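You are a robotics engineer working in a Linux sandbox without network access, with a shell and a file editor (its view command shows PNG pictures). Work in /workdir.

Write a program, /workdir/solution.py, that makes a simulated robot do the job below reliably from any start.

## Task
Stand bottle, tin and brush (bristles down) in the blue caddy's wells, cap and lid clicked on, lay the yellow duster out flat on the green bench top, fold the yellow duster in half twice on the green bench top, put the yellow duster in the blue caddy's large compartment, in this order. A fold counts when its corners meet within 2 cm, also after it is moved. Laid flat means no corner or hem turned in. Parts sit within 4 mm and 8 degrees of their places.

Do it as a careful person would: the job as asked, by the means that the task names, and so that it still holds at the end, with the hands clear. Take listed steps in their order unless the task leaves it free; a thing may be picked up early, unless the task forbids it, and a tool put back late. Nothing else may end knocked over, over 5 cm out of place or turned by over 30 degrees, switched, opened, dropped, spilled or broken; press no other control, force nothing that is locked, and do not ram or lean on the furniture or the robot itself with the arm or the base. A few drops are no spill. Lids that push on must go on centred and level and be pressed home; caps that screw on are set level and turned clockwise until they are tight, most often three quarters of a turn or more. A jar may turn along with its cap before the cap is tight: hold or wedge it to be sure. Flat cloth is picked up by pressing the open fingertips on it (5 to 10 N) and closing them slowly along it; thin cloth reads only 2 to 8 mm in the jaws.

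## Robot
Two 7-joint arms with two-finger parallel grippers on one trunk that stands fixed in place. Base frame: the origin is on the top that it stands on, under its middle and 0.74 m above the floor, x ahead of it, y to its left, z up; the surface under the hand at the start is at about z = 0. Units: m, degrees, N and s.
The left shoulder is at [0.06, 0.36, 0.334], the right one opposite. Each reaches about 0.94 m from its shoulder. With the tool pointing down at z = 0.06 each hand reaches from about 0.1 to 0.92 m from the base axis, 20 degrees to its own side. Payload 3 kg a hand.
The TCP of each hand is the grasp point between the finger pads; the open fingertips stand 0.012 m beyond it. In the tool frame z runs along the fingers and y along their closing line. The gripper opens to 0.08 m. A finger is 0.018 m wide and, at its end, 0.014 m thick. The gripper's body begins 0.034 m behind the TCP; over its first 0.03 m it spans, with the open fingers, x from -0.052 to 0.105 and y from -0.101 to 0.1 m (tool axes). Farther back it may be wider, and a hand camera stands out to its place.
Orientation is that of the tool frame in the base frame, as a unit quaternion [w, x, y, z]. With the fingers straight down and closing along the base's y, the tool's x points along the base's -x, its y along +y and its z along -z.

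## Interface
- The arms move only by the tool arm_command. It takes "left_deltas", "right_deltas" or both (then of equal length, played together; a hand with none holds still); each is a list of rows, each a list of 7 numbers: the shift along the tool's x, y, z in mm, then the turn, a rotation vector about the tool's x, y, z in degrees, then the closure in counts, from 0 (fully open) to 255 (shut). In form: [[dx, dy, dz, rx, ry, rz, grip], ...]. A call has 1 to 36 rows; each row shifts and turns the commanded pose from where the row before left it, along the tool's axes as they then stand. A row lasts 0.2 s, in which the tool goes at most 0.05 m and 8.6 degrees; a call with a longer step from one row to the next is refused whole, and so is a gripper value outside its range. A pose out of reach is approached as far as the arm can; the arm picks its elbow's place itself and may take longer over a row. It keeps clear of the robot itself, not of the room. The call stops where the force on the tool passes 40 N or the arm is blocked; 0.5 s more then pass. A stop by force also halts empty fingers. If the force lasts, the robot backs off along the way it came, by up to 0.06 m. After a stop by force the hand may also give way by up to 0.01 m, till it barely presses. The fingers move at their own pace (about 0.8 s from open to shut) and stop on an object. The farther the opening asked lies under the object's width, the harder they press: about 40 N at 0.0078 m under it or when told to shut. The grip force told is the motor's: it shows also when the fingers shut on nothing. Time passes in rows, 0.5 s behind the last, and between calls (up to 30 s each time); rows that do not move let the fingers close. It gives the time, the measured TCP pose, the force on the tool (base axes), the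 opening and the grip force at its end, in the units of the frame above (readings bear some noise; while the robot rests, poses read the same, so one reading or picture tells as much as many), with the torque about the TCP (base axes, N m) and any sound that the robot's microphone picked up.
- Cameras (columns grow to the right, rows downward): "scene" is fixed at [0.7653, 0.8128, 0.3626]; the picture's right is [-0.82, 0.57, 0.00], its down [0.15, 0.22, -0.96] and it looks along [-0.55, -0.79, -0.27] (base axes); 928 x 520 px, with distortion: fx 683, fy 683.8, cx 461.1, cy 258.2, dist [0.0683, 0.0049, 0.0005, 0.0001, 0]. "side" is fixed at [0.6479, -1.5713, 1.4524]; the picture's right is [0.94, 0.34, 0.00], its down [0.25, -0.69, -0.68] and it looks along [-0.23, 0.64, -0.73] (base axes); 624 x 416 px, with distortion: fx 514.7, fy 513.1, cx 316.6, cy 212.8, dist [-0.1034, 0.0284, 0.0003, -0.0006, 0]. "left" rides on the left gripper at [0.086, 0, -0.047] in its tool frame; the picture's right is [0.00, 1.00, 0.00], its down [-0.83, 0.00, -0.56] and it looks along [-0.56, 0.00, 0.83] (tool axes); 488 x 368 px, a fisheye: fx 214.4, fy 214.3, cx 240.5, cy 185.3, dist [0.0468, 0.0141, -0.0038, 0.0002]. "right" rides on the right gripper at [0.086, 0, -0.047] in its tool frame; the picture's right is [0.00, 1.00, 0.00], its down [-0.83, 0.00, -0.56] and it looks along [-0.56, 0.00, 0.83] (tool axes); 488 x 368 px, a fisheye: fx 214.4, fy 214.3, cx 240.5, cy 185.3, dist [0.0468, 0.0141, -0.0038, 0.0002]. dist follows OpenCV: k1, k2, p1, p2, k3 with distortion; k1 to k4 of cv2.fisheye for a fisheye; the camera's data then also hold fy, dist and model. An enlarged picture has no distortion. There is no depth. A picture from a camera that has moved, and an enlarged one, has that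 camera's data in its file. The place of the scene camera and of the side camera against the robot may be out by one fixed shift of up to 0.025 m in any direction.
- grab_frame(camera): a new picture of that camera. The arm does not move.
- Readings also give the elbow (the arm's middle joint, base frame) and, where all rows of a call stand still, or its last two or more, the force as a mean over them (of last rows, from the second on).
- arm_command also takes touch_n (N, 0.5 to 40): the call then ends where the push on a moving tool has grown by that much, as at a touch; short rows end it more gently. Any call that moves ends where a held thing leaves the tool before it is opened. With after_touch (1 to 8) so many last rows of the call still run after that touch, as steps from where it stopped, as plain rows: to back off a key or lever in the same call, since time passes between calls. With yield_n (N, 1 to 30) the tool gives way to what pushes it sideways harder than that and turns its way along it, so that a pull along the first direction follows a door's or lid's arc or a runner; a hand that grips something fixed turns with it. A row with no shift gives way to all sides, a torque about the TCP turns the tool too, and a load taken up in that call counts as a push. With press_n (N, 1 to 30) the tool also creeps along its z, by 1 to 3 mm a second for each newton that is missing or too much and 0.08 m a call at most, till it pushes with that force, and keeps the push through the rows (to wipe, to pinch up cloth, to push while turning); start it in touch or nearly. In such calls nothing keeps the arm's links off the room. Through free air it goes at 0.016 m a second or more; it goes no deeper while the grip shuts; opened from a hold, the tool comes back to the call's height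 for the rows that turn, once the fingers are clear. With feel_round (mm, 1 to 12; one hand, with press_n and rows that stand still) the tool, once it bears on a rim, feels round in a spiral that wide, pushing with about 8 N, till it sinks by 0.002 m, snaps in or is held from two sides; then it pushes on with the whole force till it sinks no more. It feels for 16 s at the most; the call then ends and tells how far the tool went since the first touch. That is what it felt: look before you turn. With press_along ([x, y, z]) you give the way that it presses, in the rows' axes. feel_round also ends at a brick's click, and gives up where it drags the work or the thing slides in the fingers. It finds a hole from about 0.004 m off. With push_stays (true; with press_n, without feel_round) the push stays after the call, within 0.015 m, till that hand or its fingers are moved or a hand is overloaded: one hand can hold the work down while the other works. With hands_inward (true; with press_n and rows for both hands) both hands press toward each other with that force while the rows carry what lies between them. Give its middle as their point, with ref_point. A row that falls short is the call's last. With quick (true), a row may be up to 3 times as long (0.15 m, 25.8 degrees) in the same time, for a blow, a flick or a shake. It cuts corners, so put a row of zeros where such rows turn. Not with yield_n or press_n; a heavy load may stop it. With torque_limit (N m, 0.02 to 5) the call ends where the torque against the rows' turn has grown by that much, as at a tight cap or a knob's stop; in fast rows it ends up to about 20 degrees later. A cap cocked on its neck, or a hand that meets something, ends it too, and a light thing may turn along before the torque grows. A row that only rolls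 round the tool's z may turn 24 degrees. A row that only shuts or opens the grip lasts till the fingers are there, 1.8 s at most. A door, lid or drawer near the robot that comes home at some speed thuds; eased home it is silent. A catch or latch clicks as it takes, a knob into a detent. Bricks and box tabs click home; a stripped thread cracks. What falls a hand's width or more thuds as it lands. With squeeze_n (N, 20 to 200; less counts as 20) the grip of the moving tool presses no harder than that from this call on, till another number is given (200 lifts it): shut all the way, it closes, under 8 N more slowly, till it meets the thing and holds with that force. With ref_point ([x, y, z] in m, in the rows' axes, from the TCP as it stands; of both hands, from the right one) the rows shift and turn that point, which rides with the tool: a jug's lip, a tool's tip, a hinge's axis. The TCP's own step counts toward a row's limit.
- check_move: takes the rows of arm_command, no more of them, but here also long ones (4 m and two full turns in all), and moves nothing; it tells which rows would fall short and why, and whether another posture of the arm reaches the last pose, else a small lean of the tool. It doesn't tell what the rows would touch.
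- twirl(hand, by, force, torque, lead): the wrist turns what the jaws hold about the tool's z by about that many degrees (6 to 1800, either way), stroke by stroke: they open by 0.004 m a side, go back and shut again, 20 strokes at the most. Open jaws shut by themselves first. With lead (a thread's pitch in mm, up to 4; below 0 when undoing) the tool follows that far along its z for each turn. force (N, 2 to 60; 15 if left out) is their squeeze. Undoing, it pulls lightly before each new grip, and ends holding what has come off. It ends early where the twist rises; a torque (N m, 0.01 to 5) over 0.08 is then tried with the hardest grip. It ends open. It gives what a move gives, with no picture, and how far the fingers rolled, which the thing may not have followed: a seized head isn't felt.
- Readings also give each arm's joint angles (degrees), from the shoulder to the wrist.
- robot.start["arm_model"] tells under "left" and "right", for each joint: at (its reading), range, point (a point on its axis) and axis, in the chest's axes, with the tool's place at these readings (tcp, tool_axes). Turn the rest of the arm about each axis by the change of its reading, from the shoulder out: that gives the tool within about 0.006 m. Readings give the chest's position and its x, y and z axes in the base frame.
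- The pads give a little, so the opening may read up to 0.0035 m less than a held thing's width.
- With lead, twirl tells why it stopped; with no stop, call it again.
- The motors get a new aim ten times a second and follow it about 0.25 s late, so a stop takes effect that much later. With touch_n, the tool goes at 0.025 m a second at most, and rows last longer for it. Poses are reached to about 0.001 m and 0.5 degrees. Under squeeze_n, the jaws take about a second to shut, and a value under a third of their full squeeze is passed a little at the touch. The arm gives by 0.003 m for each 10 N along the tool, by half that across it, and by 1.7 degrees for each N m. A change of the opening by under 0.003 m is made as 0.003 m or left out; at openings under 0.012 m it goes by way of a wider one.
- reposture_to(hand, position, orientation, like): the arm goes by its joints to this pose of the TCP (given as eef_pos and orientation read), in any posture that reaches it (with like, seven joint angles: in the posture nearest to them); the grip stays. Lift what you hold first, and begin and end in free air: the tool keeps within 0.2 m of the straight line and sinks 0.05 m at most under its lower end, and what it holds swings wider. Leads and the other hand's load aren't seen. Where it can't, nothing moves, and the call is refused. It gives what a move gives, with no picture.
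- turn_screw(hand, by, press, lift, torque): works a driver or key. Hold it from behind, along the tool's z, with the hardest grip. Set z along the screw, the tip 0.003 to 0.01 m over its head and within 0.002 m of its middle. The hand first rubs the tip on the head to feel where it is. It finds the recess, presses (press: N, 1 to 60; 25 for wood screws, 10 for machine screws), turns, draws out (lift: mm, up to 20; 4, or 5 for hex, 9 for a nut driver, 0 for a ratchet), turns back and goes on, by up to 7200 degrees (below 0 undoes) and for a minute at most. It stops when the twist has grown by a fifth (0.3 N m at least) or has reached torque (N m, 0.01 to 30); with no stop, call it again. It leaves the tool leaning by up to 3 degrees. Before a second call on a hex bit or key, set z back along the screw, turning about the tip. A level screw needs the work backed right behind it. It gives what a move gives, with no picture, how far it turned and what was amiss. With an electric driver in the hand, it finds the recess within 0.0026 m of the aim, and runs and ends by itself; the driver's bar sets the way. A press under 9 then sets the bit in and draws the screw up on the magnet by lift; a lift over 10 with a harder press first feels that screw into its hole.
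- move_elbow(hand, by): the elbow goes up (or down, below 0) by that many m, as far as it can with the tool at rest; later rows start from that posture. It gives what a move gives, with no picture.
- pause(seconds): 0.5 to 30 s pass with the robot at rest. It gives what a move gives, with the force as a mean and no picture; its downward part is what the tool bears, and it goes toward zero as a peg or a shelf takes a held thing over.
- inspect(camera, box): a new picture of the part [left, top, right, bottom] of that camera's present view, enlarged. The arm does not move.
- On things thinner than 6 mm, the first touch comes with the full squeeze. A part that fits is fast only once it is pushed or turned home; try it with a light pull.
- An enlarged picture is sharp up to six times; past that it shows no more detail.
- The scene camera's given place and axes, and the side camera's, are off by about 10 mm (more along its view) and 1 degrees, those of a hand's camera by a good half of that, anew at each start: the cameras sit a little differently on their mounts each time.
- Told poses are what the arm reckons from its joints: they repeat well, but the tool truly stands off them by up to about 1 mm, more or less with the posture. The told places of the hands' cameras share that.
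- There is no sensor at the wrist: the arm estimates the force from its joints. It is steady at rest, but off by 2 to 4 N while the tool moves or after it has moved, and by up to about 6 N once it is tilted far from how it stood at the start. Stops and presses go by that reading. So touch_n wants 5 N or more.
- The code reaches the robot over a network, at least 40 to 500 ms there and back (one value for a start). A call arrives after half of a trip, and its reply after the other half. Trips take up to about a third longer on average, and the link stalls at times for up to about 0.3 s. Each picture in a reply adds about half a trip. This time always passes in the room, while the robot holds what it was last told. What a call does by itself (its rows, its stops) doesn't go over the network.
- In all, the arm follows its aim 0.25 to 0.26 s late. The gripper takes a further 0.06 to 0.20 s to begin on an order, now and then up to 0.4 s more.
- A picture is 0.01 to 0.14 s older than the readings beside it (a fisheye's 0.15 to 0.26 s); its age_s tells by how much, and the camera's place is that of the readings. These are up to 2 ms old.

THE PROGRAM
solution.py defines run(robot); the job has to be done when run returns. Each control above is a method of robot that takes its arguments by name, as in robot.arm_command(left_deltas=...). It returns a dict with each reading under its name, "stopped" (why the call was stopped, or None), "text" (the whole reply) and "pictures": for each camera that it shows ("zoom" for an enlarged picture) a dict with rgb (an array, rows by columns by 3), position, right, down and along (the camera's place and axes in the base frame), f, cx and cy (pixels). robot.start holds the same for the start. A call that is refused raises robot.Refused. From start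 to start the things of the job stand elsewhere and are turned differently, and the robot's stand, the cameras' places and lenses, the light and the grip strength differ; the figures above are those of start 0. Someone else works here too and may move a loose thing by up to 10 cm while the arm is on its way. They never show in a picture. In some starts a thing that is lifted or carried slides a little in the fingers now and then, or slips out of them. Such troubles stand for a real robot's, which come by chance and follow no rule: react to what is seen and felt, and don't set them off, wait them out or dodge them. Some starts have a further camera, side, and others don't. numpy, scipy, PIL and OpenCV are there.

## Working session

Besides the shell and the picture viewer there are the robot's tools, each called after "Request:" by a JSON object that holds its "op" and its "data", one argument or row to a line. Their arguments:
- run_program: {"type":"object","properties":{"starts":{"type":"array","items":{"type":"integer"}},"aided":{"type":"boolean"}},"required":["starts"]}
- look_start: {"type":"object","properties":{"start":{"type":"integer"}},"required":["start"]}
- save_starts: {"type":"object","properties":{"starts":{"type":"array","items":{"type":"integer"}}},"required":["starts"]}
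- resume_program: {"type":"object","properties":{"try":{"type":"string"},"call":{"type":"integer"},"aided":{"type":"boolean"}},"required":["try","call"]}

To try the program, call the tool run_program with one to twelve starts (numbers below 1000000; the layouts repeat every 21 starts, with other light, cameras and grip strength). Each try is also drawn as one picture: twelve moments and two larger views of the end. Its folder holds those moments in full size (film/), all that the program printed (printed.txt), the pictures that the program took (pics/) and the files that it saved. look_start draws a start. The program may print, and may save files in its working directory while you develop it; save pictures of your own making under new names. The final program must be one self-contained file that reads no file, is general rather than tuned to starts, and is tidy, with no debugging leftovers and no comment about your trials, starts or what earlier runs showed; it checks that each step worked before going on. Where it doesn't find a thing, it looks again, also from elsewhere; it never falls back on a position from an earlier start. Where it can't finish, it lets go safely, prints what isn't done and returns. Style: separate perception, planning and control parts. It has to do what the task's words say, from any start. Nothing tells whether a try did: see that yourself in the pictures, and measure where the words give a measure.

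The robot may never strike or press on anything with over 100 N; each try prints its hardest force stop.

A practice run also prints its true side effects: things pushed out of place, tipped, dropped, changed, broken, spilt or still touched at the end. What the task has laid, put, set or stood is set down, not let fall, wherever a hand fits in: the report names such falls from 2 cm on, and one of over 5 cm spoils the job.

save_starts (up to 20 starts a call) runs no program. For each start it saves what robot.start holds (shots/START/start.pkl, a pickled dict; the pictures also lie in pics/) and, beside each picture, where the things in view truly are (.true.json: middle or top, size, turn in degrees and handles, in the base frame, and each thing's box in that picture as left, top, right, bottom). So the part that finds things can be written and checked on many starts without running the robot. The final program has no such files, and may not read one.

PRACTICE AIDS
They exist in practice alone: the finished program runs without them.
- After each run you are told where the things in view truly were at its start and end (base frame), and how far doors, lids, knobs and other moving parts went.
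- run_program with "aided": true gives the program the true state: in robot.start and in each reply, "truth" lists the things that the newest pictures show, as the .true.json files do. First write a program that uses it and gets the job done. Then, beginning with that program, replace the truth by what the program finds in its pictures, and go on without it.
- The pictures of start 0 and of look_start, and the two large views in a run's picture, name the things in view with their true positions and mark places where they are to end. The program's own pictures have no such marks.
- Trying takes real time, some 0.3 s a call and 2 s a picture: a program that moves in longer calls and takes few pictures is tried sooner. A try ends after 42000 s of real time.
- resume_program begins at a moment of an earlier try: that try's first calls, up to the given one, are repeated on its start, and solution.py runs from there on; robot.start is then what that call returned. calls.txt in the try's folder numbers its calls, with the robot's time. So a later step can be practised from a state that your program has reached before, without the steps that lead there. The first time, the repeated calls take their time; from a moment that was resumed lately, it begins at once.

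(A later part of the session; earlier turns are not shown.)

```bash
cd /workdir; cat src/d_control.py src/e_job.py
```

```text
# ======================================================================================
# Control
# ======================================================================================

ROW_TIME = 0.2
Pace = namedtuple('Pace', 'speed spin quick')        # m/s, degrees/s, whether rows are quick ones
FAST, BRISK = Pace(0.40, 90, True), Pace(0.23, 41, False)
STEADY, GENTLE, SLOW = Pace(0.14, 41, False), Pace(0.10, 30, False), Pace(0.025, 10, False)


class Arms:
    """Moves the hands through lists of poses and keeps the newest readings."""

    def __init__(self, robot):
        self.robot = robot
        self.state = robot.start
        self.model = robot.start['arm_model']
        self.chest = np.array(robot.start['chest position'])
        self.aim = {hand: Pose(0, 0, 0, 45, gap=self.gap(hand)) for hand in HANDS}
        self.sounds = ''

    def gap(self, hand):
        return self.state[hand + '_finger_gap']

    def force(self, hand):
        return TO_BENCH @ self.state[hand + '_contact_force']

    def shoulder(self, hand):
        return TO_BENCH @ (self.chest + self.model[hand]['point'][0])

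    def stands_easy(self, hand):
        """Whether the elbow is up and the upper arm untwisted, which keeps the arms apart."""
        return self.state[hand + '_elbow'][2] > 0.58 and abs(self.state[hand + '_joint angles'][2]) < 22

    def pose(self, hand):
        w, x, y, z = self.state[hand + '_orientation']
        axes = TO_BENCH @ Rotation.from_quat([x, y, z, w]).as_matrix() @ FINGERS_DOWN
        yaw, roll, pitch = Rotation.from_matrix(axes).as_euler('ZXY', degrees=True)
        aim = self.aim[hand]
        return Pose(*TO_BENCH @ self.state[hand + '_eef_pos'], wrap(yaw, aim.yaw), pitch, -roll, aim.gap)

    def steps(self, paths, pace):
        """For each hand, its pose now and after each row on the way through its path.  The hands keep abreast."""
        paths = {hand: np.array([self.pose(hand), *(path if isinstance(path, list) else [path])])
                 for hand, path in paths.items()}
        spans = np.array([np.diff(path, axis=0) for path in paths.values()])
        times = np.maximum(length(spans[..., :3]) / pace.speed, np.abs(spans[..., 3:6]).sum(axis=-1) / pace.spin)
        counts = np.maximum(np.ceil(times.max(axis=0) / ROW_TIME - 1e-6), 1).astype(int)
        return {hand: [Pose(*path[0])] + [Pose(*values[:6], end[6]) for start, end, count in zip(path, path[1:], counts)
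                                          for values in np.linspace(start, end, count + 1)[1:]]
                for hand, path in paths.items()}

    @staticmethod
    def rows(steps, first=0):
        """One call's worth of rows, from a step on."""
        def row(a, b):
            spin = Rotation.from_matrix(a.axes.T @ b.axes).as_rotvec(degrees=True)
            return np.round([*1000 * (b.point - a.point) @ a.axes, *spin, 255 * np.clip(1 - b.gap / 0.08, 0, 1)], 4).tolist()

        return {hand + '_deltas': list(map(row, poses[first:], poses[first + 1:first + 37])) for hand, poses in steps.items()}

    def note(self, reply):
        self.state = reply
        self.sounds += str(reply.get('heard', ''))

    def move(self, paths, pace=BRISK, rest=0, **options):
        """Leads hands through poses and lets them rest for so many rows; False if they are stopped."""
        steps = {hand: poses + poses[-1:] * rest for hand, poses in self.steps(paths, pace).items()}
        self.aim.update({hand: poses[-1] for hand, poses in steps.items()})
        hand, poses = next(iter(steps.items()))
        for first in range(0, len(poses) - 1, 36):
            self.note(self.robot.arm_command(**self.rows(steps, first), **options, **({'quick': True} if pace.quick else {})))
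            if 'left the tool' in str(self.state['stopped']) and not options and self.bear(steps):
                done = min(np.argmin([length(pose.point - self.pose(hand).point) for pose in poses[1:]]) + 2, len(poses))
                return done == len(poses) or self.move({hand: steps[hand][done:] for hand in steps}, pace)
            if self.state['stopped'] or any('out of reach' in key for key in self.state):
                return False
        return True

    def can_move(self, paths):
        return 'fall short' not in self.robot.check_move(**self.rows(self.steps(paths, Pace(0.5, 100, True))))['text']

    def bear(self, hands):
        """Whether the jaws of all these hands are held apart by something."""
        return all(self.gap(hand) > self.aim[hand].gap + 0.0009 and self.state[hand + '_grasp_force'] > 1.5 for hand in hands)

    def press(self, hand, force, rows, **options):
        """Presses straight down, however the hand leans."""
        pose = self.pose(hand)
        return self.move({hand: pose}, rest=rows - 1, press_n=force, press_along=(-UP @ pose.axes).tolist(), **options)

    def pinch(self, hands, force, sweep=(0.0, 0.0), holds=(0.0,)):
        """Presses the open fingertips on cloth and closes them along it; with `sweep`, one finger stays
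        where it is while the other closes that way.  The jaws end at the first of the openings `holds` that
        bears on the cloth, since a harder grip squeezes inner layers out.  False if a hand got nothing."""
        paths, sweep, loose = {}, np.array(sweep), hands
        for hand in hands:
            pose = self.pose(hand)
            gaps = np.linspace(pose.gap, 0.015, int(max(self.aim[hand].gap for hand in hands) / 0.009) + 1)
            paths[hand] = [pose] * 3 + [pose.but(gap=gap).shifted(*(pose.gap - gap) / 2 * sweep).shifted(0.0003 * (i % 2))
                                        for i, gap in enumerate(gaps)][1:]
        self.move(paths, press_n=force)
        if max(self.gap(hand) for hand in hands) > 0.02:
            return False
        for before, gap in zip((0.015, *holds), holds):
            self.move({hand: self.pose(hand).but(gap=gap).shifted(*(before - gap) / 3 * sweep, 0.001) for hand in loose})
            loose = [hand for hand in hands if not self.bear([hand])]
            if not loose:
                return all(self.gap(hand) < 0.016 for hand in hands)
        return False

    def swing(self, hand, pose, joints):
        """Goes to a pose by the joints, into the posture nearest to the given one."""
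        x, y, z, w = Rotation.from_matrix(TO_BENCH.T @ pose.axes).as_quat()
        try:
            self.note(self.robot.reposture_to(hand=hand, position=(pose.point @ TO_BENCH).tolist(),
                                              orientation=[w, x, y, z], like=[float(q) for q in joints]))
        except self.robot.Refused:
            return False
        self.aim[hand] = pose.but(gap=self.aim[hand].gap)
        return not self.state['stopped']

    def swing_out(self, hand, pose, elbow=30):
        """Goes to a pose with the elbow swung outward, away from the post between the arms."""
        side = 1 if hand == 'right' else -1
        toward = bearing(pose.point - self.shoulder(hand))
        wrist = side * (toward - pose.yaw) + 0.4 * elbow
        return self.swing(hand, pose, [side * (toward - 45) - elbow, 20, elbow, 130, -0.7 * elbow, 40, wrist])


class Eye:
    """The right hand's camera."""

    def __init__(self, robot, arms):
        self.robot, self.arms = robot, arms
        self.mount, self.cast = np.zeros(6), np.zeros(2)
        self.lens = Picture(robot.start['pictures']['right'], self.mount)
        pose = arms.pose('right')
        self.offset, self.attitude = (self.lens.origin - pose.point) @ pose.axes, pose.axes.T @ self.lens.axes

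    def over(self, u, v, z, yaw, pitch=20.0):
        """The hand's pose that puts the camera at a point."""
        return Pose(*(np.array([u, v, z]) - Pose(0, 0, 0, yaw, pitch).axes @ self.offset), yaw, pitch)

    def look(self):
        return Picture(self.robot.grab_frame(camera='right')['pictures']['right'], self.mount, self.cast)

    def zoom(self, point, radius):
        """An enlarged picture of a ball about a point."""
        pose = self.arms.pose('right')
        self.lens.told_origin, self.lens.told_axes = pose.point + pose.axes @ self.offset, pose.axes @ self.attitude
        self.lens.remount(self.mount)
        size = np.array(self.lens.rgb.shape[1::-1])
        half = np.clip(np.arctan(radius / length(point - self.lens.origin)) * self.lens.focal[0], 30, 150)
        middle = np.clip(self.lens.project(np.array(point)), half, size - half)
        box = [int(x) for x in (*(middle - half), *(middle + half))]
        return Picture(self.robot.inspect(camera='right', box=box)['pictures']['zoom'], self.mount, self.cast)


# ======================================================================================
# The job
# ======================================================================================

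class Stuck(Exception):
    """A step that can't be finished."""


class Station:
    """The robot at its bench: finds things and keeps track of them."""
    PARKED = Pose(-0.125, 0.75, 0.293, 0, 5), (45, -40, -70, 135, -45, 70, -45)
    LOOKOUTS = ((0.40, 0.20, 0.42, 100), (0.12, 0.20, 0.36, 150), (0.62, 0.10, 0.42, 60), (0.50, -0.10, 0.42, 20))

    def __init__(self, robot):
        self.arms = Arms(robot)
        self.eye = Eye(robot, self.arms)
        self.scene = Scene({hand: self.arms.shoulder(hand) for hand in HANDS})

    @property
    def here(self):
        return self.arms.pose('right')

    def go(self, path, pace=BRISK, **options):
        return self.arms.move({'right': path}, pace, **options)

    def rise(self, z=0.16):
        return self.here.z > z - 0.01 or self.go(self.here.but(z=z), FAST)

    def travel(self, pose):
        """Takes the empty right hand to a pose in free air."""
        self.rise()
        path = [pose.but(z=max(pose.z, 0.16)), pose]
        return self.go(path, FAST, rest=1) or (self.arms.swing_out('right', path[0]) and self.go(pose, rest=1))

    def stage(self, point, anew=False):
        """Puts the hand short of a point, in an easy posture and with the point in the camera's view."""
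        yaw = self.scene.easy_yaw(point)
        u, v = point[:2] - (0.12 if point[0] < 0.15 else 0.0) * heading(yaw)
        self.rise()
        if anew or length(self.here.point[:2] - (u, v)) > 0.2:
            self.arms.swing_out('right', Pose(u, max(v, 0.2) if u < 0.15 else v, 0.17, yaw, -15), 35)

    def lookouts(self):
        for lookout in self.LOOKOUTS:
            if self.travel(self.eye.over(*lookout)):
                yield self.eye.look()

    def get_ready(self):
        """Clears the left arm away, finds the caddy and calibrates the hand's camera on it."""
        self.arms.swing('left', *self.PARKED)
        for overview in self.lookouts():
            self.eye.cast = overview.cast = bench_tint(overview)
            caddy = find_caddy(overview)
            if caddy is None:
                continue
            well, pictures = seat_of('tin', caddy).point + 0.016 * UP, [overview]
            for turn_by in (-90, 0, 90):
                self.travel(Pose(well[0], well[1], 0.16, self.scene.easy_yaw(well) + turn_by, -8))
                pictures += [self.eye.look(), self.eye.zoom(well, 0.11)]
            self.eye.mount, self.scene.caddy, misfit = calibrate(pictures, caddy)
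            if misfit < 0.0005:
                self.note_heap(overview)
                return
        raise Stuck('the caddy was not found')

    def note_heap(self, picture):
        outline = duster_outline(picture, 0.01)
        if outline is not None:
            middle = middle_of(outline)
            self.scene.duster = np.vstack([np.insert(middle + share * (outline - middle), 2, z, axis=1)
                                           for share, z in ((1.0, 0.03), (0.7, 0.07))])

    def update_caddy(self, picture):
        """Follows the caddy in a picture; False if it is no longer about where it was."""
        caddy = track_caddy(picture, self.scene.caddy)
        if caddy is None:
            rough = find_caddy(picture)
            caddy = rough and track_caddy(picture, rough)
        if caddy is not None:
            for name, place in self.scene.parts.items():
                if in_caddy(place.point, self.scene.caddy):
                    point = caddy.carry((place.point - self.scene.caddy.point) @ self.scene.caddy.axes)
                    self.scene.parts[name] = Place(*point, place.yaw + caddy.yaw - self.scene.caddy.yaw, *place[4:])
            self.scene.caddy = caddy
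        return caddy is not None

    def see(self, names, point, radius=0.07):
        """Notes the places of those of the named parts that show about a point, and returns them."""
        seen = see_parts(self.eye.zoom(point, radius), names, self.scene.caddy)
        self.scene.parts.update(seen)
        return seen

    def survey(self, names, picture):
        """Notes the places of the named parts, taking a close look at each patch of their colours in a picture."""
        seen = {}
        for colour in dict.fromkeys(PARTS[name].colour for name in names):
            for _, spot in patches(picture, colour):
                wanted = [name for name in names if name not in seen]
                if any(PARTS[name].colour == colour for name in wanted):
                    seen.update(self.see(wanted, spot))
        return seen

    def search(self, name, others):
        """Looks for a part, first from where the hand is and then all over the bench."""
        for picture in chain([self.eye.look()], self.lookouts()):
            self.update_caddy(picture)
            if name in self.survey([name, *others], picture):
                return
        raise Stuck(f'the {name} was not found')

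    def clear_hands(self):
        """Sets down whatever the hands hold and lifts them clear."""
        for hand in HANDS:
            if self.arms.aim[hand].gap < 0.01 and self.arms.bear([hand]):
                self.arms.move({hand: self.arms.pose(hand).but(z=0.012)}, SLOW, touch_n=8)
            pose = self.arms.pose(hand).but(gap=min(0.08, self.arms.gap(hand) + PLAY))
            if pose.z < 0.15:
                self.arms.move({hand: [pose, pose.but(z=0.16)]})


class Packer:
    """Stands the parts in the caddy and clicks the cap and the lid on."""

    def __init__(self, station):
        self.station, self.arms, self.eye, self.scene = station, station.arms, station.eye, station.scene
        self.go = station.go
        self.loose = list(PARTS)

    def pack(self, name):
        for _ in range(8):
            if name not in self.scene.parts:
                self.station.search(name, self.loose)
            grasp = self.approach(name)
            if not (grasp and self.pick(name, grasp)):
                continue
            if not self.scene.parts[name].upright:
                self.put_by(name, grasp)
            elif self.seat(name, grasp) and self.is_seated(name):
                return self.loose.remove(name)
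        raise Stuck(f'the {name} could not be put in its place')

    def hover(self, name, grasp):
        top = self.scene.parts[name].carry(PARTS[name].hull)[:, 2].max()
        return grasp.but(z=top + 0.045)

    def approach(self, name):
        """Brings the hand over a part and sights it from there.  Returns the grasp, or None."""
        for attempt in range(3):
            self.station.stage(self.scene.parts[name].point, anew=attempt == 1)
            self.station.survey(self.loose, self.eye.look())
            grasp = next((grasp for grasp in islice(grasps(name, self.scene), 8 * (attempt + 1)) if self.arms.can_move(
                {'right': [grasp.but(z=0.15), self.hover(name, grasp), grasp]})), None)
            if grasp is None:
                continue
            before, hover = self.scene.parts[name], self.hover(name, grasp)
            self.go([hover.but(z=max(hover.z + 0.02, 0.12)), hover], rest=1)
            if not self.station.see([name], grasp.point - 0.01 * UP) and before.upright:
                break
            place = self.scene.parts[name]
            aim = grasp_of(name, place, grasp.yaw, grasp.pitch)
            if place.upright == before.upright and length(aim.point - grasp.point) < 0.02 and abs(aim.yaw - grasp.yaw) < 25:
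                return aim
        del self.scene.parts[name]
        self.station.rise()
        return None

    def holds(self, grasp):
        return -0.005 < self.arms.gap('right') - (grasp.gap - PLAY) < 0.003

    def pick(self, name, grasp):
        shut = grasp.but(gap=0.0)
        if (self.go([grasp.but(z=self.station.here.z), grasp], STEADY)
                and self.go([shut, shut.shifted(dz=0.012)], STEADY) and self.holds(grasp)):
            return True
        return self.give_up(name)

    def give_up(self, name):
        """Leaves a part to be looked for and taken afresh."""
        self.station.clear_hands()
        self.scene.parts.pop(name, None)
        return False

    def carry(self, name, grasp, target, height):
        """Carries the held part until its foot is at a height over a target.  Returns the pose that sets it there."""
        hold = hold_of(grasp, self.scene.parts[name])
        options = settings(name, self.scene, grasp, target)[:3]
        for lift in (0.0, 0.04, 0.1):
            for setting in options:
                above = setting.shifted(dz=height - target.z)
                route = carry_route(name, self.scene, hold, self.station.here, above)
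                route = [pose.shifted(dz=lift) for pose in route[:-1]] + route[-1:]
                if self.arms.can_move({'right': route + [setting]}):
                    return setting if self.go(route, STEADY, rest=1) and self.holds(grasp) else None
        return None

    def seat(self, name, grasp):
        """Carries the held part to its seat, feels it in and lets go."""
        part, before = PARTS[name], seat_of(name, self.scene.caddy)
        setting = self.carry(name, grasp, before, part.mouth + 0.024)
        if setting is None:
            return self.put_by(name, grasp)
        self.station.update_caddy(self.eye.look())
        seat = seat_of(name, self.scene.caddy)
        aim = setting.shifted(*seat.point - before.point).but(yaw=setting.yaw + seat.yaw - before.yaw, gap=0.0)
        above = aim.but(z=self.station.here.z)
        self.arms.sounds = ''
        self.go([above, aim.shifted(dz=part.mouth - part.seat + 0.012)], STEADY)
        self.go(aim.shifted(dz=-0.004), SLOW, touch_n=8)
        if not self.holds(grasp):
            return self.give_up(name)
        if not self.clicked() and self.station.here.z > aim.z + (0.003 if part.host else 0.008):
            self.arms.press('right', 20 if part.host else 9, 5, feel_round=4)
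        if part.host and not self.clicked():
            self.arms.press('right', 20, 6)
        if not self.clicked() and self.station.here.z > aim.z + (0.005 if part.host else 0.012):
            self.go(above, rest=1)
            return self.put_by(name, grasp)
        self.scene.parts[name] = seat
        opened = self.station.here.but(gap=setting.gap)
        self.go([opened, opened.but(z=0.16)], rest=1)
        return not part.host or self.press_home(name, seat, aim)

    def clicked(self):
        return 'snap' in self.arms.sounds

    def press_home(self, name, seat, setting):
        """Presses with the shut fingertips on a cap or a lid that has not clicked yet.  Returns whether it has."""
        thumb = thumb_on(name, seat, setting)
        if not self.clicked():
            self.go([thumb.but(z=0.16), thumb.shifted(dz=0.006)], STEADY)
            self.arms.press('right', 30, 9)
            if not self.clicked():
                self.go(self.station.here.shifted(dz=-0.016), SLOW, rest=2)
            self.go(thumb.but(z=0.16), rest=1)
        return self.clicked()

    def put_by(self, name, grasp):
        """Sets the held part on the bare bench, to be taken afresh."""
        for spot in free_spots(self.scene, self.station.here.point, name)[:30:10]:
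            setting = self.holds(grasp) and self.carry(name, grasp, Place(*spot, self.scene.caddy.yaw), 0.012)
            if setting:
                self.go(setting.but(gap=0.0).shifted(dz=-0.003), SLOW, touch_n=6)
                self.go(self.station.here.but(gap=setting.gap))
                break
        return self.give_up(name)

    def is_seated(self, name):
        """Looks whether a part stands where it belongs.  A click tells more than the picture does."""
        self.station.update_caddy(self.eye.look())
        seat = seat_of(name, self.scene.caddy)
        del self.scene.parts[name]
        if not (self.station.see([name], seat.point + 0.03 * UP) or self.station.survey([name], self.eye.look())):
            self.station.search(name, ())
        place = self.scene.parts[name]
        return place.upright and length(place.point - seat.point) < (0.02 if PARTS[name].host else 0.004)
```

```bash
cd /workdir; cat src/f_fold.py; cat dev/hook.py dev/clothhook.py dev/x30.py dev/x31.py dev/cs.sh dev/rs.sh dev/build.sh
```

```text
class Folder:
    """Lays the duster out, folds it twice and puts it in the caddy."""
    ASIDE = Pose(0.10, 0.54, 0.22, -35)

    def __init__(self, station):
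        self.station, self.arms, self.eye, self.scene = station, station.arms, station.eye, station.scene
        self.lays = plan_lays(self.scene.caddy)
        self.outline, self.led = None, np.zeros(2)

    # ---- looking

    def stand_back(self, near):
        """Takes the left hand aside and the right hand's camera over a point, with both elbows up."""
        poses = {'left': self.ASIDE, 'right': self.eye.over(*near, 0.40, min(135, self.scene.easy_yaw(np.append(near, 0))))}
        paths = {}
        for hand, pose in poses.items():
            here = self.arms.pose(hand)
            paths[hand] = [here if here.z > 0.1 else here.shifted(*-0.03 * heading(here.yaw)).but(z=0.12), pose]
        arrived = self.arms.move(paths, FAST, rest=2)
        for hand, pose in poses.items():
            if not (arrived and self.arms.stands_easy(hand)):
                self.arms.swing_out(hand, pose, 10)

    def look(self, z=0.002, near=None):
        """Sights the duster from above.  Returns the four sides that fit it best."""
        if near is None:
            near = self.lays.spot if self.outline is None else middle_of(self.outline)
        for attempt in range(3):
            self.stand_back(near)
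            pictures = chain([self.eye.look()], self.station.lookouts())
            self.outline = next((outline for outline in (duster_outline(picture, z) for picture in pictures)
                                 if outline is not None), None)
            if self.outline is None:
                break
            middle = middle_of(self.outline)
            if length(middle - near) < 0.10 or attempt == 2:
                radius = length(self.outline - middle).max() + 0.015
                close = duster_outline(self.eye.zoom(np.append(middle, z), radius), z)
                self.outline = self.outline if close is None else close
                return fit_quad(self.outline)
            near = middle
        raise Stuck('the duster was not found')

    # ---- the moves that the steps are made of

    def approach(self, grips):
        """The hands' paths to just above their grips, each coming from its own side."""
        return {hand: [grip.shifted(*-0.05 * heading(grip.yaw)).but(z=0.14), grip.but(z=0.06)]
                for hand, grip in grips.items()}

    def reach(self, grips):
        """Brings the hands over their grips; False if they can't get there or the duster has moved."""
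        return (grips is not None and self.arms.move(self.approach(grips), FAST, rest=1)
                and not duster_is_gone(self.eye.look(), self.outline))

    def take(self, grips, force=7, **options):
        """Pinches the duster; where that fails the hands are drawn clear again."""
        return self.reach(grips) and (self.arms.move(grips, GENTLE) and self.arms.pinch(list(grips), force, **options)
                                      or self.let_go(list(grips)))

    def held(self, hands):
        return {hand: self.arms.pose(hand) for hand in hands}

    def let_go(self, hands):
        """Opens the jaws a little and draws the hands back along their fingers."""
        poses = {hand: self.arms.pose(hand).but(gap=0.034) for hand in hands}
        self.arms.move({hand: [pose, pose.shifted(*-0.045 * pose.axes[:, 2])] for hand, pose in poses.items()}, GENTLE)
        return False

    def lay_down(self, hands, spacing, lay):
        """Hangs the held cloth, lays it along the bench and lets go.  False if it slipped on the way."""
        up, down = laying_paths(self.scene, self.held(hands), spacing, lay)
        rising, sinking = (BRISK, STEADY) if lay.profile is WHOLE else (STEADY, GENTLE)
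        whole = self.arms.move(up, rising, rest=2) and self.arms.move(down, sinking)
        if not whole:
            self.set_down(hands)
        whole = whole and self.arms.bear(hands)
        self.let_go(hands)
        self.led = heading(lay.way)
        return whole

    def set_down(self, hands):
        """Lowers whatever the hands still hold, drawing it out across the middle of the work space."""
        poses = self.held(hands)
        middle, spot = np.mean([pose.point for pose in poses.values()], axis=0), self.lays.spot
        shift = spot + (0, min(0.4 * middle[2], 0.12) * np.sign(spot[1] - middle[1])) - middle[:2]
        self.arms.move({hand: pose.shifted(*shift).but(z=0.03) for hand, pose in poses.items()}, STEADY)

    def slide(self, strokes):
        """Presses shut fingertips on the cloth and shifts each by its stroke."""
        paths = self.approach({hand: tip for hand, (tip, _) in strokes.items()})
        if self.arms.move(paths, FAST, rest=1):
            for hand, (tip, stroke) in strokes.items():
                drawn = [tip.shifted(*share * stroke, -0.0042) for share in (0, 0, 0.25, 0.5, 0.75, 1, 1)]
                paths[hand] = [tip.shifted(dz=0.003), *drawn, drawn[-1].but(z=0.04)]
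            self.arms.move(paths, STEADY)

    # ---- the steps

    def spread(self, lay, misses):
        """Hangs the duster by two corners and lays it down; after a miss, by other corners."""
        options = list(spreading_grips(self.scene, self.outline, self.led))
        for grips, spacing in options[misses % len(options):]:
            if self.arms.can_move({hand: path + [grips[hand]] for hand, path in self.approach(grips).items()}):
                return self.take(grips) and self.lay_down(list(grips), spacing, lay)
        return False

    def lay_out(self):
        """Spreads the duster till it lies flat and square.  Returns its sides."""
        spreads, misses, strokes = 0, 0, 1
        for _ in range(18):
            quad = self.look()
            handy = lies_handy(quad, self.lays.spot)
            if handy and strokes == 0 and is_spread(quad):
                self.slide(smoothing_strokes(self.scene, quad, self.led))
                strokes += 1
            elif handy and is_flat(quad):
                if abs(skew(quad)) < 0.007 or strokes > 3:
                    return quad
                self.slide(squaring_strokes(self.scene, quad))
                strokes += 1
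            elif self.spread(self.lays.spreads[spreads % 2], misses // 2):
                spreads, misses, strokes = spreads + 1, 0, 0
            else:
                misses += 1
        raise Stuck('the duster could not be laid flat')

    def fold_once(self, quad):
        """Lifts the duster by the middles of two hems, so that it hangs in half, and lays it down."""
        return self.take(crease_grips(self.scene, quad, self.lays.fold.way)) and self.lay_down(HANDS, None, self.lays.fold)

    def fold_again(self):
        """Carries one end of the once folded duster over to the other."""
        for _ in range(3):
            quad = self.look(0.004)
            if not is_folded(quad, 1):
                break
            near, far = np.array(side_toward(quad, 0)), np.array(side_toward(quad, 180)[::-1])
            along = unit((far - near).sum(axis=0))
            if not self.take(end_grips(self.scene, self.outline, near, along), 9, sweep=along, holds=(FOUR_LAYERS, 0.0)):
                continue
            held, far_end = self.held(HANDS), strip_end(self.outline, far, along)
            if not self.lift_end(held, folding_paths(held, far_end), along):
                continue
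            outline = duster_outline(self.eye.zoom(np.append(far.mean(axis=0), 0.003), 0.11), 0.003)
            paths = folding_paths(held, far_end if outline is None else strip_end(outline, far, along))
            whole = self.arms.move({hand: path[-2:] for hand, path in paths.items()}, STEADY) and self.arms.bear(HANDS)
            self.arms.move({hand: ironing_path(pose, along) for hand, pose in self.held(HANDS).items()}, GENTLE)
            return whole
        return False

    def lift_end(self, held, paths, along):
        """Takes the gathered end most of the way over, or lays it back if a layer stays behind."""
        lifted = self.arms.move({hand: path[:2] for hand, path in paths.items()}, GENTLE, rest=2)
        behind = paths['right'][1].point[:2] - 0.03 * along
        if lifted and self.arms.bear(HANDS) and not cloth_lies_at(self.eye.look(), behind, 0.012):
            if self.arms.move({hand: path[2:-2] for hand, path in paths.items()}, STEADY, rest=2):
                return True
        self.arms.move({hand: pose.shifted(*-0.01 * along).but(z=0.025) for hand, pose in held.items()}, GENTLE)
        self.arms.move({hand: ironing_path(pose, -along) for hand, pose in self.held(HANDS).items()}, GENTLE)
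        return False

    def stow(self):
        """Draws the twice folded duster into the caddy by its last crease."""
        quad = self.look(0.009)
        for _ in range(3):
            if not is_folded(quad, 2):
                break
            self.station.update_caddy(self.eye.look())
            if in_compartment(self.outline, self.scene.caddy):
                return True
            grips, inward = bundle_grip(self.scene, self.outline, quad)
            if self.take(grips, 8, sweep=inward, holds=(EIGHT_LAYERS, FOUR_LAYERS)):
                self.arms.move({'right': stowing_path(self.arms.pose('right'), self.scene.caddy)}, GENTLE)
                self.let_go(['right'])
                quad = self.look(0.012, self.scene.caddy.carry([*COMPARTMENT, 0])[:2])
            else:
                quad = self.look(0.009)
        return False

    def put_away(self):
        self.arms.swing_out('left', self.ASIDE, 10)
        for _ in range(6):
            if self.fold_once(self.lay_out()) and self.fold_again() and self.stow():
                return
        raise Stuck('the duster could not be folded and put in the caddy')
# ---- development hook
import os, time, pickle, builtins, traceback
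np.set_printoptions(precision=4,suppress=True,linewidth=220)
_log=None; _t0=time.time()
def log(*a):
    global _log
    if _log is None: _log=open('log.txt','w')
    _log.write(' '.join(str(x) for x in a)+'\n'); _log.flush()
TN={'bottle':'spray bottle','cap':'teal cap','tin':'polish tin','lid':'red lid','brush':'grille brush','caddy':'blue caddy','duster':'yellow duster'}
class Spy:
    def __init__(s,r):
        s.r=r; s.Refused=r.Refused; s.start=r.start; s.n=0; s.truth={}; s.told={}; s.k=int(os.getcwd().split('start')[-1]); s.keep(r.start)
    def keep(s,o):
        for t in o.get('truth',[]): s.truth[t['name']]=t
        for n,tn in TN.items():
            t=s.truth.get(tn)
            if not t: continue
            if n=='duster': d='%s open %s %s'%(np.round(np.array(t['own_corners'])@TO_BENCH.T,3).tolist(),t.get('lies_open'),t.get('top_z'))
            else: d='%s yaw %s tilt %s'%(np.round(TO_BENCH@t['centre'],4),t['yaw'],t['tilt'])
            if s.told.get(n)!=d: log('      T',n,d); s.told[n]=d
    def at(s,n): return TO_BENCH@s.truth[TN[n]]['centre']
    def __getattr__(s,name):
        f=getattr(s.r,name)
        def call(**kw):
            try: o=f(**kw)
            except s.Refused as e: log('  REFUSED',name,str(e)[:200]); raise
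            s.n+=1
            if name in('grab_frame','inspect'): log('  #%d %s'%(s.n,name))
            elif name=='check_move': log('  #%d check'%s.n,o['text'][:130].replace('\n',' ') if 'fall short' in o['text'] else 'ok')
            else:
                for h in('left','right'):
                    if h+'_deltas' in kw or kw.get('hand')==h:
                        w,x,y,z=o[h+'_orientation']; e=Rotation.from_matrix(TO_BENCH@Rotation.from_quat([x,y,z,w]).as_matrix()@FINGERS_DOWN).as_euler('ZXY',degrees=True)[[0,2,1]]*[1,1,-1]
                        log('  #%d t%.1f w%d %s%s'%(s.n,o['t'],time.time()-_t0,'swing ' if 'hand' in kw else '',h[0]),np.round(TO_BENCH@o[h+'_eef_pos'],4),np.round(e,1),'F',np.round(TO_BENCH@o[h+'_contact_force'],0),'gap',o[h+'_finger_gap'],'gf',round(o[h+'_grasp_force']),'q',np.round(o[h+'_joint angles']).astype(int))
                if o.get('stopped'): log('     STOP',o['stopped'][:100])
                for k in o:
                    if not k.startswith(('left_','right_','chest')) and k not in('t','text','stopped','truth','pictures') and 'allow a turn' not in k and 'stop' not in k: log('     *',k[:50],':',str(o[k])[:110])
            s.keep(o)
            return o
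        return call
def fmt(x):
    if isinstance(x,(float,np.floating)): return '%.4f'%x
    if isinstance(x,np.ndarray): return str(np.round(x,4)).replace('\n','') if x.size<=16 else '<%s>'%(x.shape,)
    if isinstance(x,(tuple,list)): return '('+', '.join(fmt(y) for y in x[:9])+')'
    if isinstance(x,dict): return '{'+', '.join('%s:%s'%(k,fmt(v)) for k,v in x.items())+'}'
    if isinstance(x,(str,int,bool,np.bool_)) or x is None: return str(x)
    return '.'
def trace(owner,*names,enter=False):
    for n in names:
        f=owner[n] if isinstance(owner,dict) else getattr(owner,n)
        def g(*a,_f=f,_n=n,**k):
            if enter: log('>>',_n,fmt(a)[:200])
            r=_f(*a,**k); log('<<' if enter else '   =',_n,'' if enter else [x for x in a if isinstance(x,str)],fmt(r)[:420]); return r
        if isinstance(owner,dict): owner[n]=g
        else: setattr(owner,n,g)
def scene_zoom(r,p,half):
    c=r.start['pictures']['scene']; d=np.array(p)@TO_BENCH-c['position']; x=c['cx']+c['f']*(d@c['right'])/(d@c['along']); y=c['cy']+c['f']*(d@c['down'])/(d@c['along'])
    k=half/length(d)*c['f']; H,W=c['rgb'].shape[:2]
    try: r.inspect(camera='scene',box=[int(max(0,x-k)),int(max(0,y-k*.7)),int(min(W,x+k)),int(min(H,y+k*.7))])
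    except r.Refused: pass
def pairs(r):
    t=r.truth.get(TN['duster'])
    if not t: return
    C=np.array(t['own_corners'])@TO_BENCH.T; d=lambda i,j,n:round(1000*length((C[i]-C[j])[:n]))
    log('   PAIRS',' '.join('%d%d:%d/%d'%(i,j,d(i,j,2),d(i,j,3)) for i in range(4) for j in range(i+1,4)),'open',t.get('lies_open'))
def cloth_hooks(r,side=True,corner=True):
    G=globals(); look=Folder.look
    def look2(s,*a,**k):
        q=look(s,*a,**k)
        if side: scene_zoom(r,[*middle_of(s.outline),.01],length(s.outline-middle_of(s.outline)).max()*1.1)
        if r.truth: rel(r)
        if q: log('   QUAD',q.corners.round(3).tolist(),'sides',(1000*q.sides).round(),'dent',round(1000*q.dent),'skew',round(1000*skew(q)))
        if corner and is_folded(q,2):
            c=q.corners[0]+(.015,.015); s.station.go(s.eye.over(*c,.20,s.arms.aim['right'].yaw),rest=2); p=s.eye.zoom(np.append(c,.01),.06)
            pickle.dump((p.__dict__,q.corners,truec(r) if r.truth else None,a[0] if a else 0),open('corner%d.pkl'%r.n,'wb'))
        return q
    Folder.look=look2
    lp=G['laying_paths']; mv=Arms.move; ups=[]; downs=[]
    def lp2(*a):
        o=lp(*a); ups.append(o[0]); downs.append(o[1]); return o
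    G['laying_paths']=lp2
    def mv2(s,paths,*a,**k):
        o=mv(s,paths,*a,**k)
        if side and ups and paths is ups[-1]:
            p=np.mean([x[-1].point for x in paths.values()],axis=0); scene_zoom(r,p*[1,1,.55],p[2]*.9+.03)
        if side and ups and paths is downs[-1]:
            p=np.mean([x[-1].point for x in paths.values()],axis=0); scene_zoom(r,(p+np.mean([x[0].point for x in paths.values()],axis=0))*[.5,.5,0]+[0,0,.02],.16)
        return o
    Arms.move=mv2
    trace(Folder,'spread','slide','fold_once','fold_again','stow','take','lift_end',enter=True); trace(G,'strip_end','cloth_lies_at','duster_is_gone','in_compartment')
def station_for(robot):
    "a station for a fresh or a resumed run"
    r=Spy(robot); f='/workdir/my/station%d.pkl'%r.k
    if 'arm_model' in robot.start and robot.start['t']<0.01:
        st=Station(r); st.get_ready(); pickle.dump((st.eye.mount,st.eye.cast,tuple(st.scene.caddy),{k:v for k,v in robot.start.items() if k!='truth'}),open(f,'wb'))
    else:
        mount,cast,caddy,r.start=pickle.load(open(f,'rb')); st=Station(r); st.eye.mount,st.eye.cast,st.scene.caddy=mount,cast,Place(*caddy)
        st.arms.state=robot.start if 'left_eef_pos' in robot.start else r.pause(seconds=.5)
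        for h,y in(('left',-45),('right',135)): st.arms.aim[h]=Pose(0,0,0,y,gap=0 if st.arms.state[h+'_grasp_force']>5 else st.arms.gap(h))
    return r,st
def truec(r): return np.array(r.truth[TN['duster']]['own_corners'])@TO_BENCH.T
def rel(r,tag=''):
    C=truec(r); d=C-C.mean(axis=0); D=length(C[:,None]-C[None])
    if D.max()<.1: log('   REL',tag,(1000*d).T.round().astype(int).tolist(),'at',C.mean(axis=0).round(3),'max3',round(1000*D.max()),'max2',round(1000*length(C[:,None,:2]-C[None,:,:2]).max()))
    else: log('   C',tag,(1000*C).round().astype(int).tolist(),'open',r.truth[TN['duster']].get('lies_open'),'top',r.truth[TN['duster']].get('top_z'))
def run(robot):
    try:
        r,st=station_for(robot); cloth_hooks(r,False)
        f=Folder(st); f.arms.swing_out('left',f.ASIDE,10)
        for _ in range(3):
            if f.fold_once(f.lay_out()):
                f.fold_again() and f.stow(); break
    except Stuck as e: log("STUCK",e); print(e)
    except Exception: log(traceback.format_exc()); print('crash')
_run=run
def run(robot):
    "whole job, traced; the cloth is done even where a part is stuck"
    r=Spy(robot); G=globals()
    trace(G,'see_parts','track_caddy','calibrate'); trace(Packer,'pack','approach','pick','seat','carry','put_by','is_seated','press_home',enter=True)
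    cloth_hooks(r,False,False)
    gr=Station.get_ready
    def gr2(st):
        gr(st); pickle.dump((st.eye.mount,st.eye.cast,tuple(st.scene.caddy),{k:v for k,v in robot.start.items() if k!='truth'}),open('/workdir/my/station%d.pkl'%r.k,'wb'))
    Station.get_ready=gr2
    if RIGID_ONLY: Folder.put_away=lambda s:None
    try: _run(r)
    except Exception: log(traceback.format_exc()); print('crash')
#!/bin/bash
# cloth summary of runs
cd /workdir; for r in "$@"; do for d in runs/${r}*; do echo == $d; grep -E "^   C |REL|QUAD|STOP|REFUSED|STUCK|Traceback|Error|^>> (spread|slide|fold|stow)|^<< (fold|stow|take|lift).*False|reach" $d/log.txt | sed -e 's/\(>> [a-z_]*\).*/\1/; s/QUAD.*sides/QUAD/' | cut -c1-150; tail -3 $d/calls.txt | head -1 | cut -c1-60; done; done
#!/bin/bash
# rigid summary
cd /workdir; for r in "$@"; do for d in runs/${r}*; do echo == $d $(tail -3 $d/calls.txt | head -1 | cut -c1-40); grep -E "^>> (pack|put_by|press_home)|^<< (pack|seat|pick|approach|is_seated|carry|press_home).*(False)$|^<< (approach|carry) +None|STUCK|STOP|heard|REFUSED|Error|tilt ([1-9][0-9])|fall short" $d/log.txt | grep -v "changed by as much" | sed -e 's/(\., //; s/, (.*//' | cut -c1-100 | tr '\n' '|' ; echo; head -3 $d/printed.txt | cut -c1-200; done; done
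#!/bin/bash
# usage: build.sh [extra files]  -> solution.py
cd /workdir; cat src/*.py "$@" > solution.py; python3 -m py_compile solution.py && wc -l solution.py
```

```bash
cd /workdir; bash dev/cs.sh 076_start4; ls runs/076_start4 runs/076_start4/pics | tail -40
```

```text
== runs/076_start4
     STOP stopped in row 8 (right hand): the force on the tool changed by as much as was asked; the commanded 
     STOP stopped in row 6 (right hand): the force on the tool changed by as much as was asked; the commanded 
     STOP stopped in row 7 (right hand): the force on the tool changed by as much as was asked; the commanded 
     STOP stopped in row 34 (right hand): the held thing left the tool; the commanded pose is now the measured
     STOP stopped in row 6 (right hand): the force on the tool changed by as much as was asked; the commanded 
     STOP stopped in row 2 (right hand): the force on the tool changed by as much as was asked; the commanded 
     STOP stopped in row 7 (right hand): the force on the tool changed by as much as was asked; the commanded 
   C  [[322, 148, 1], [218, 187, 1], [221, 206, 13], [343, 308, 1]] open 0.25 top 0.068
   QUAD [190. 161. 111. 131.] dent 59 skew -10
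>> spread
   C  [[454, 420, 1], [452, 145, 1], [157, 147, 2], [189, 411, 19]] open 0.92 top 0.022
   QUAD [292. 274. 266. 265.] dent 16 skew 27
>> slide
     STOP stopped in row 5 (left hand): the force on the tool passed its limit at 40 N (the readings are from 
   C  [[455, 421, 1], [452, 144, 1], [158, 146, 2], [189, 411, 19]] open 0.92 top 0.022
   QUAD [290. 277. 265. 268.] dent 19 skew 25
>> spread
   C  [[443, 390, 1], [467, 102, 2], [175, 94, 5], [153, 350, 4]] open 0.93 top 0.025
   QUAD [293. 287. 289. 256.] dent 7 skew 0
>> slide
   C  [[443, 448, 1], [478, 158, 1], [188, 117, 1], [154, 406, 1]] open 0.99 top 0.01
   QUAD [290. 290. 289. 286.] dent 5 skew 9
>> slide
   C  [[443, 448, 1], [480, 156, 1], [187, 118, 1], [153, 407, 1]] open 0.99 top 0.01
   QUAD [292. 292. 290. 288.] dent 4 skew 4
>> fold_once
     STOP stopped in row 7 (left hand): the force on the tool passed its limit at 40 N (the readings are from 
>> fold_again
   C  [[472, 197, 4], [462, 190, 2], [165, 202, 1], [206, 224, 1]] open 0.51 top 0.013
   QUAD [303. 137. 298. 132.] dent 8 skew 3
     * left hand out of reach, approached as far as the a : row 8 (row 8: the arm would meet the other arm; short by 0.025 m and 0.0 degrees)
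<< take  False
   C  [[472, 197, 4], [462, 190, 2], [165, 202, 1], [206, 224, 1]] open 0.51 top 0.013
   QUAD [303. 137. 297. 134.] dent 8 skew 2
     STOP stopped in row 1 (right hand): the held thing left the tool; the commanded pose is now the measured 
>> stow
   REL  [[-7, -13, -9, 30], [-2, -6, -8, 15], [8, 0, -4, -4]] at [0.18  0.209 0.005] max3 48 max2 47
   QUAD [147. 148. 144. 142.] dent 7 skew -4
   REL  [[10, -7, -6, 4], [1, 6, 1, -8], [8, 0, -3, -4]] at [0.535 0.234 0.012] max3 20 max2 17
   QUAD [154. 141. 142. 139.] dent 8 skew -1
245 384.6 s grab_frame
223_zoom.json
223_zoom.png
228_right.json
228_right.png
229_zoom.json
229_zoom.png
233_right.json
233_right.png
234_zoom.json
234_zoom.png
236_right.json
236_right.png
246_right.json
246_right.png
247_zoom.json
247_zoom.png
251_right.json
251_right.png
252_zoom.json
252_zoom.png
254_right.json
254_right.png
260_right.json
260_right.png
262_zoom.json
262_zoom.png
268_right.json
268_right.png
269_zoom.json
269_zoom.png
270_right.json
270_right.png
272_right.json
272_right.png
281_right.json
281_right.png
282_zoom.json
282_zoom.png
283_right.json
283_right.png
```

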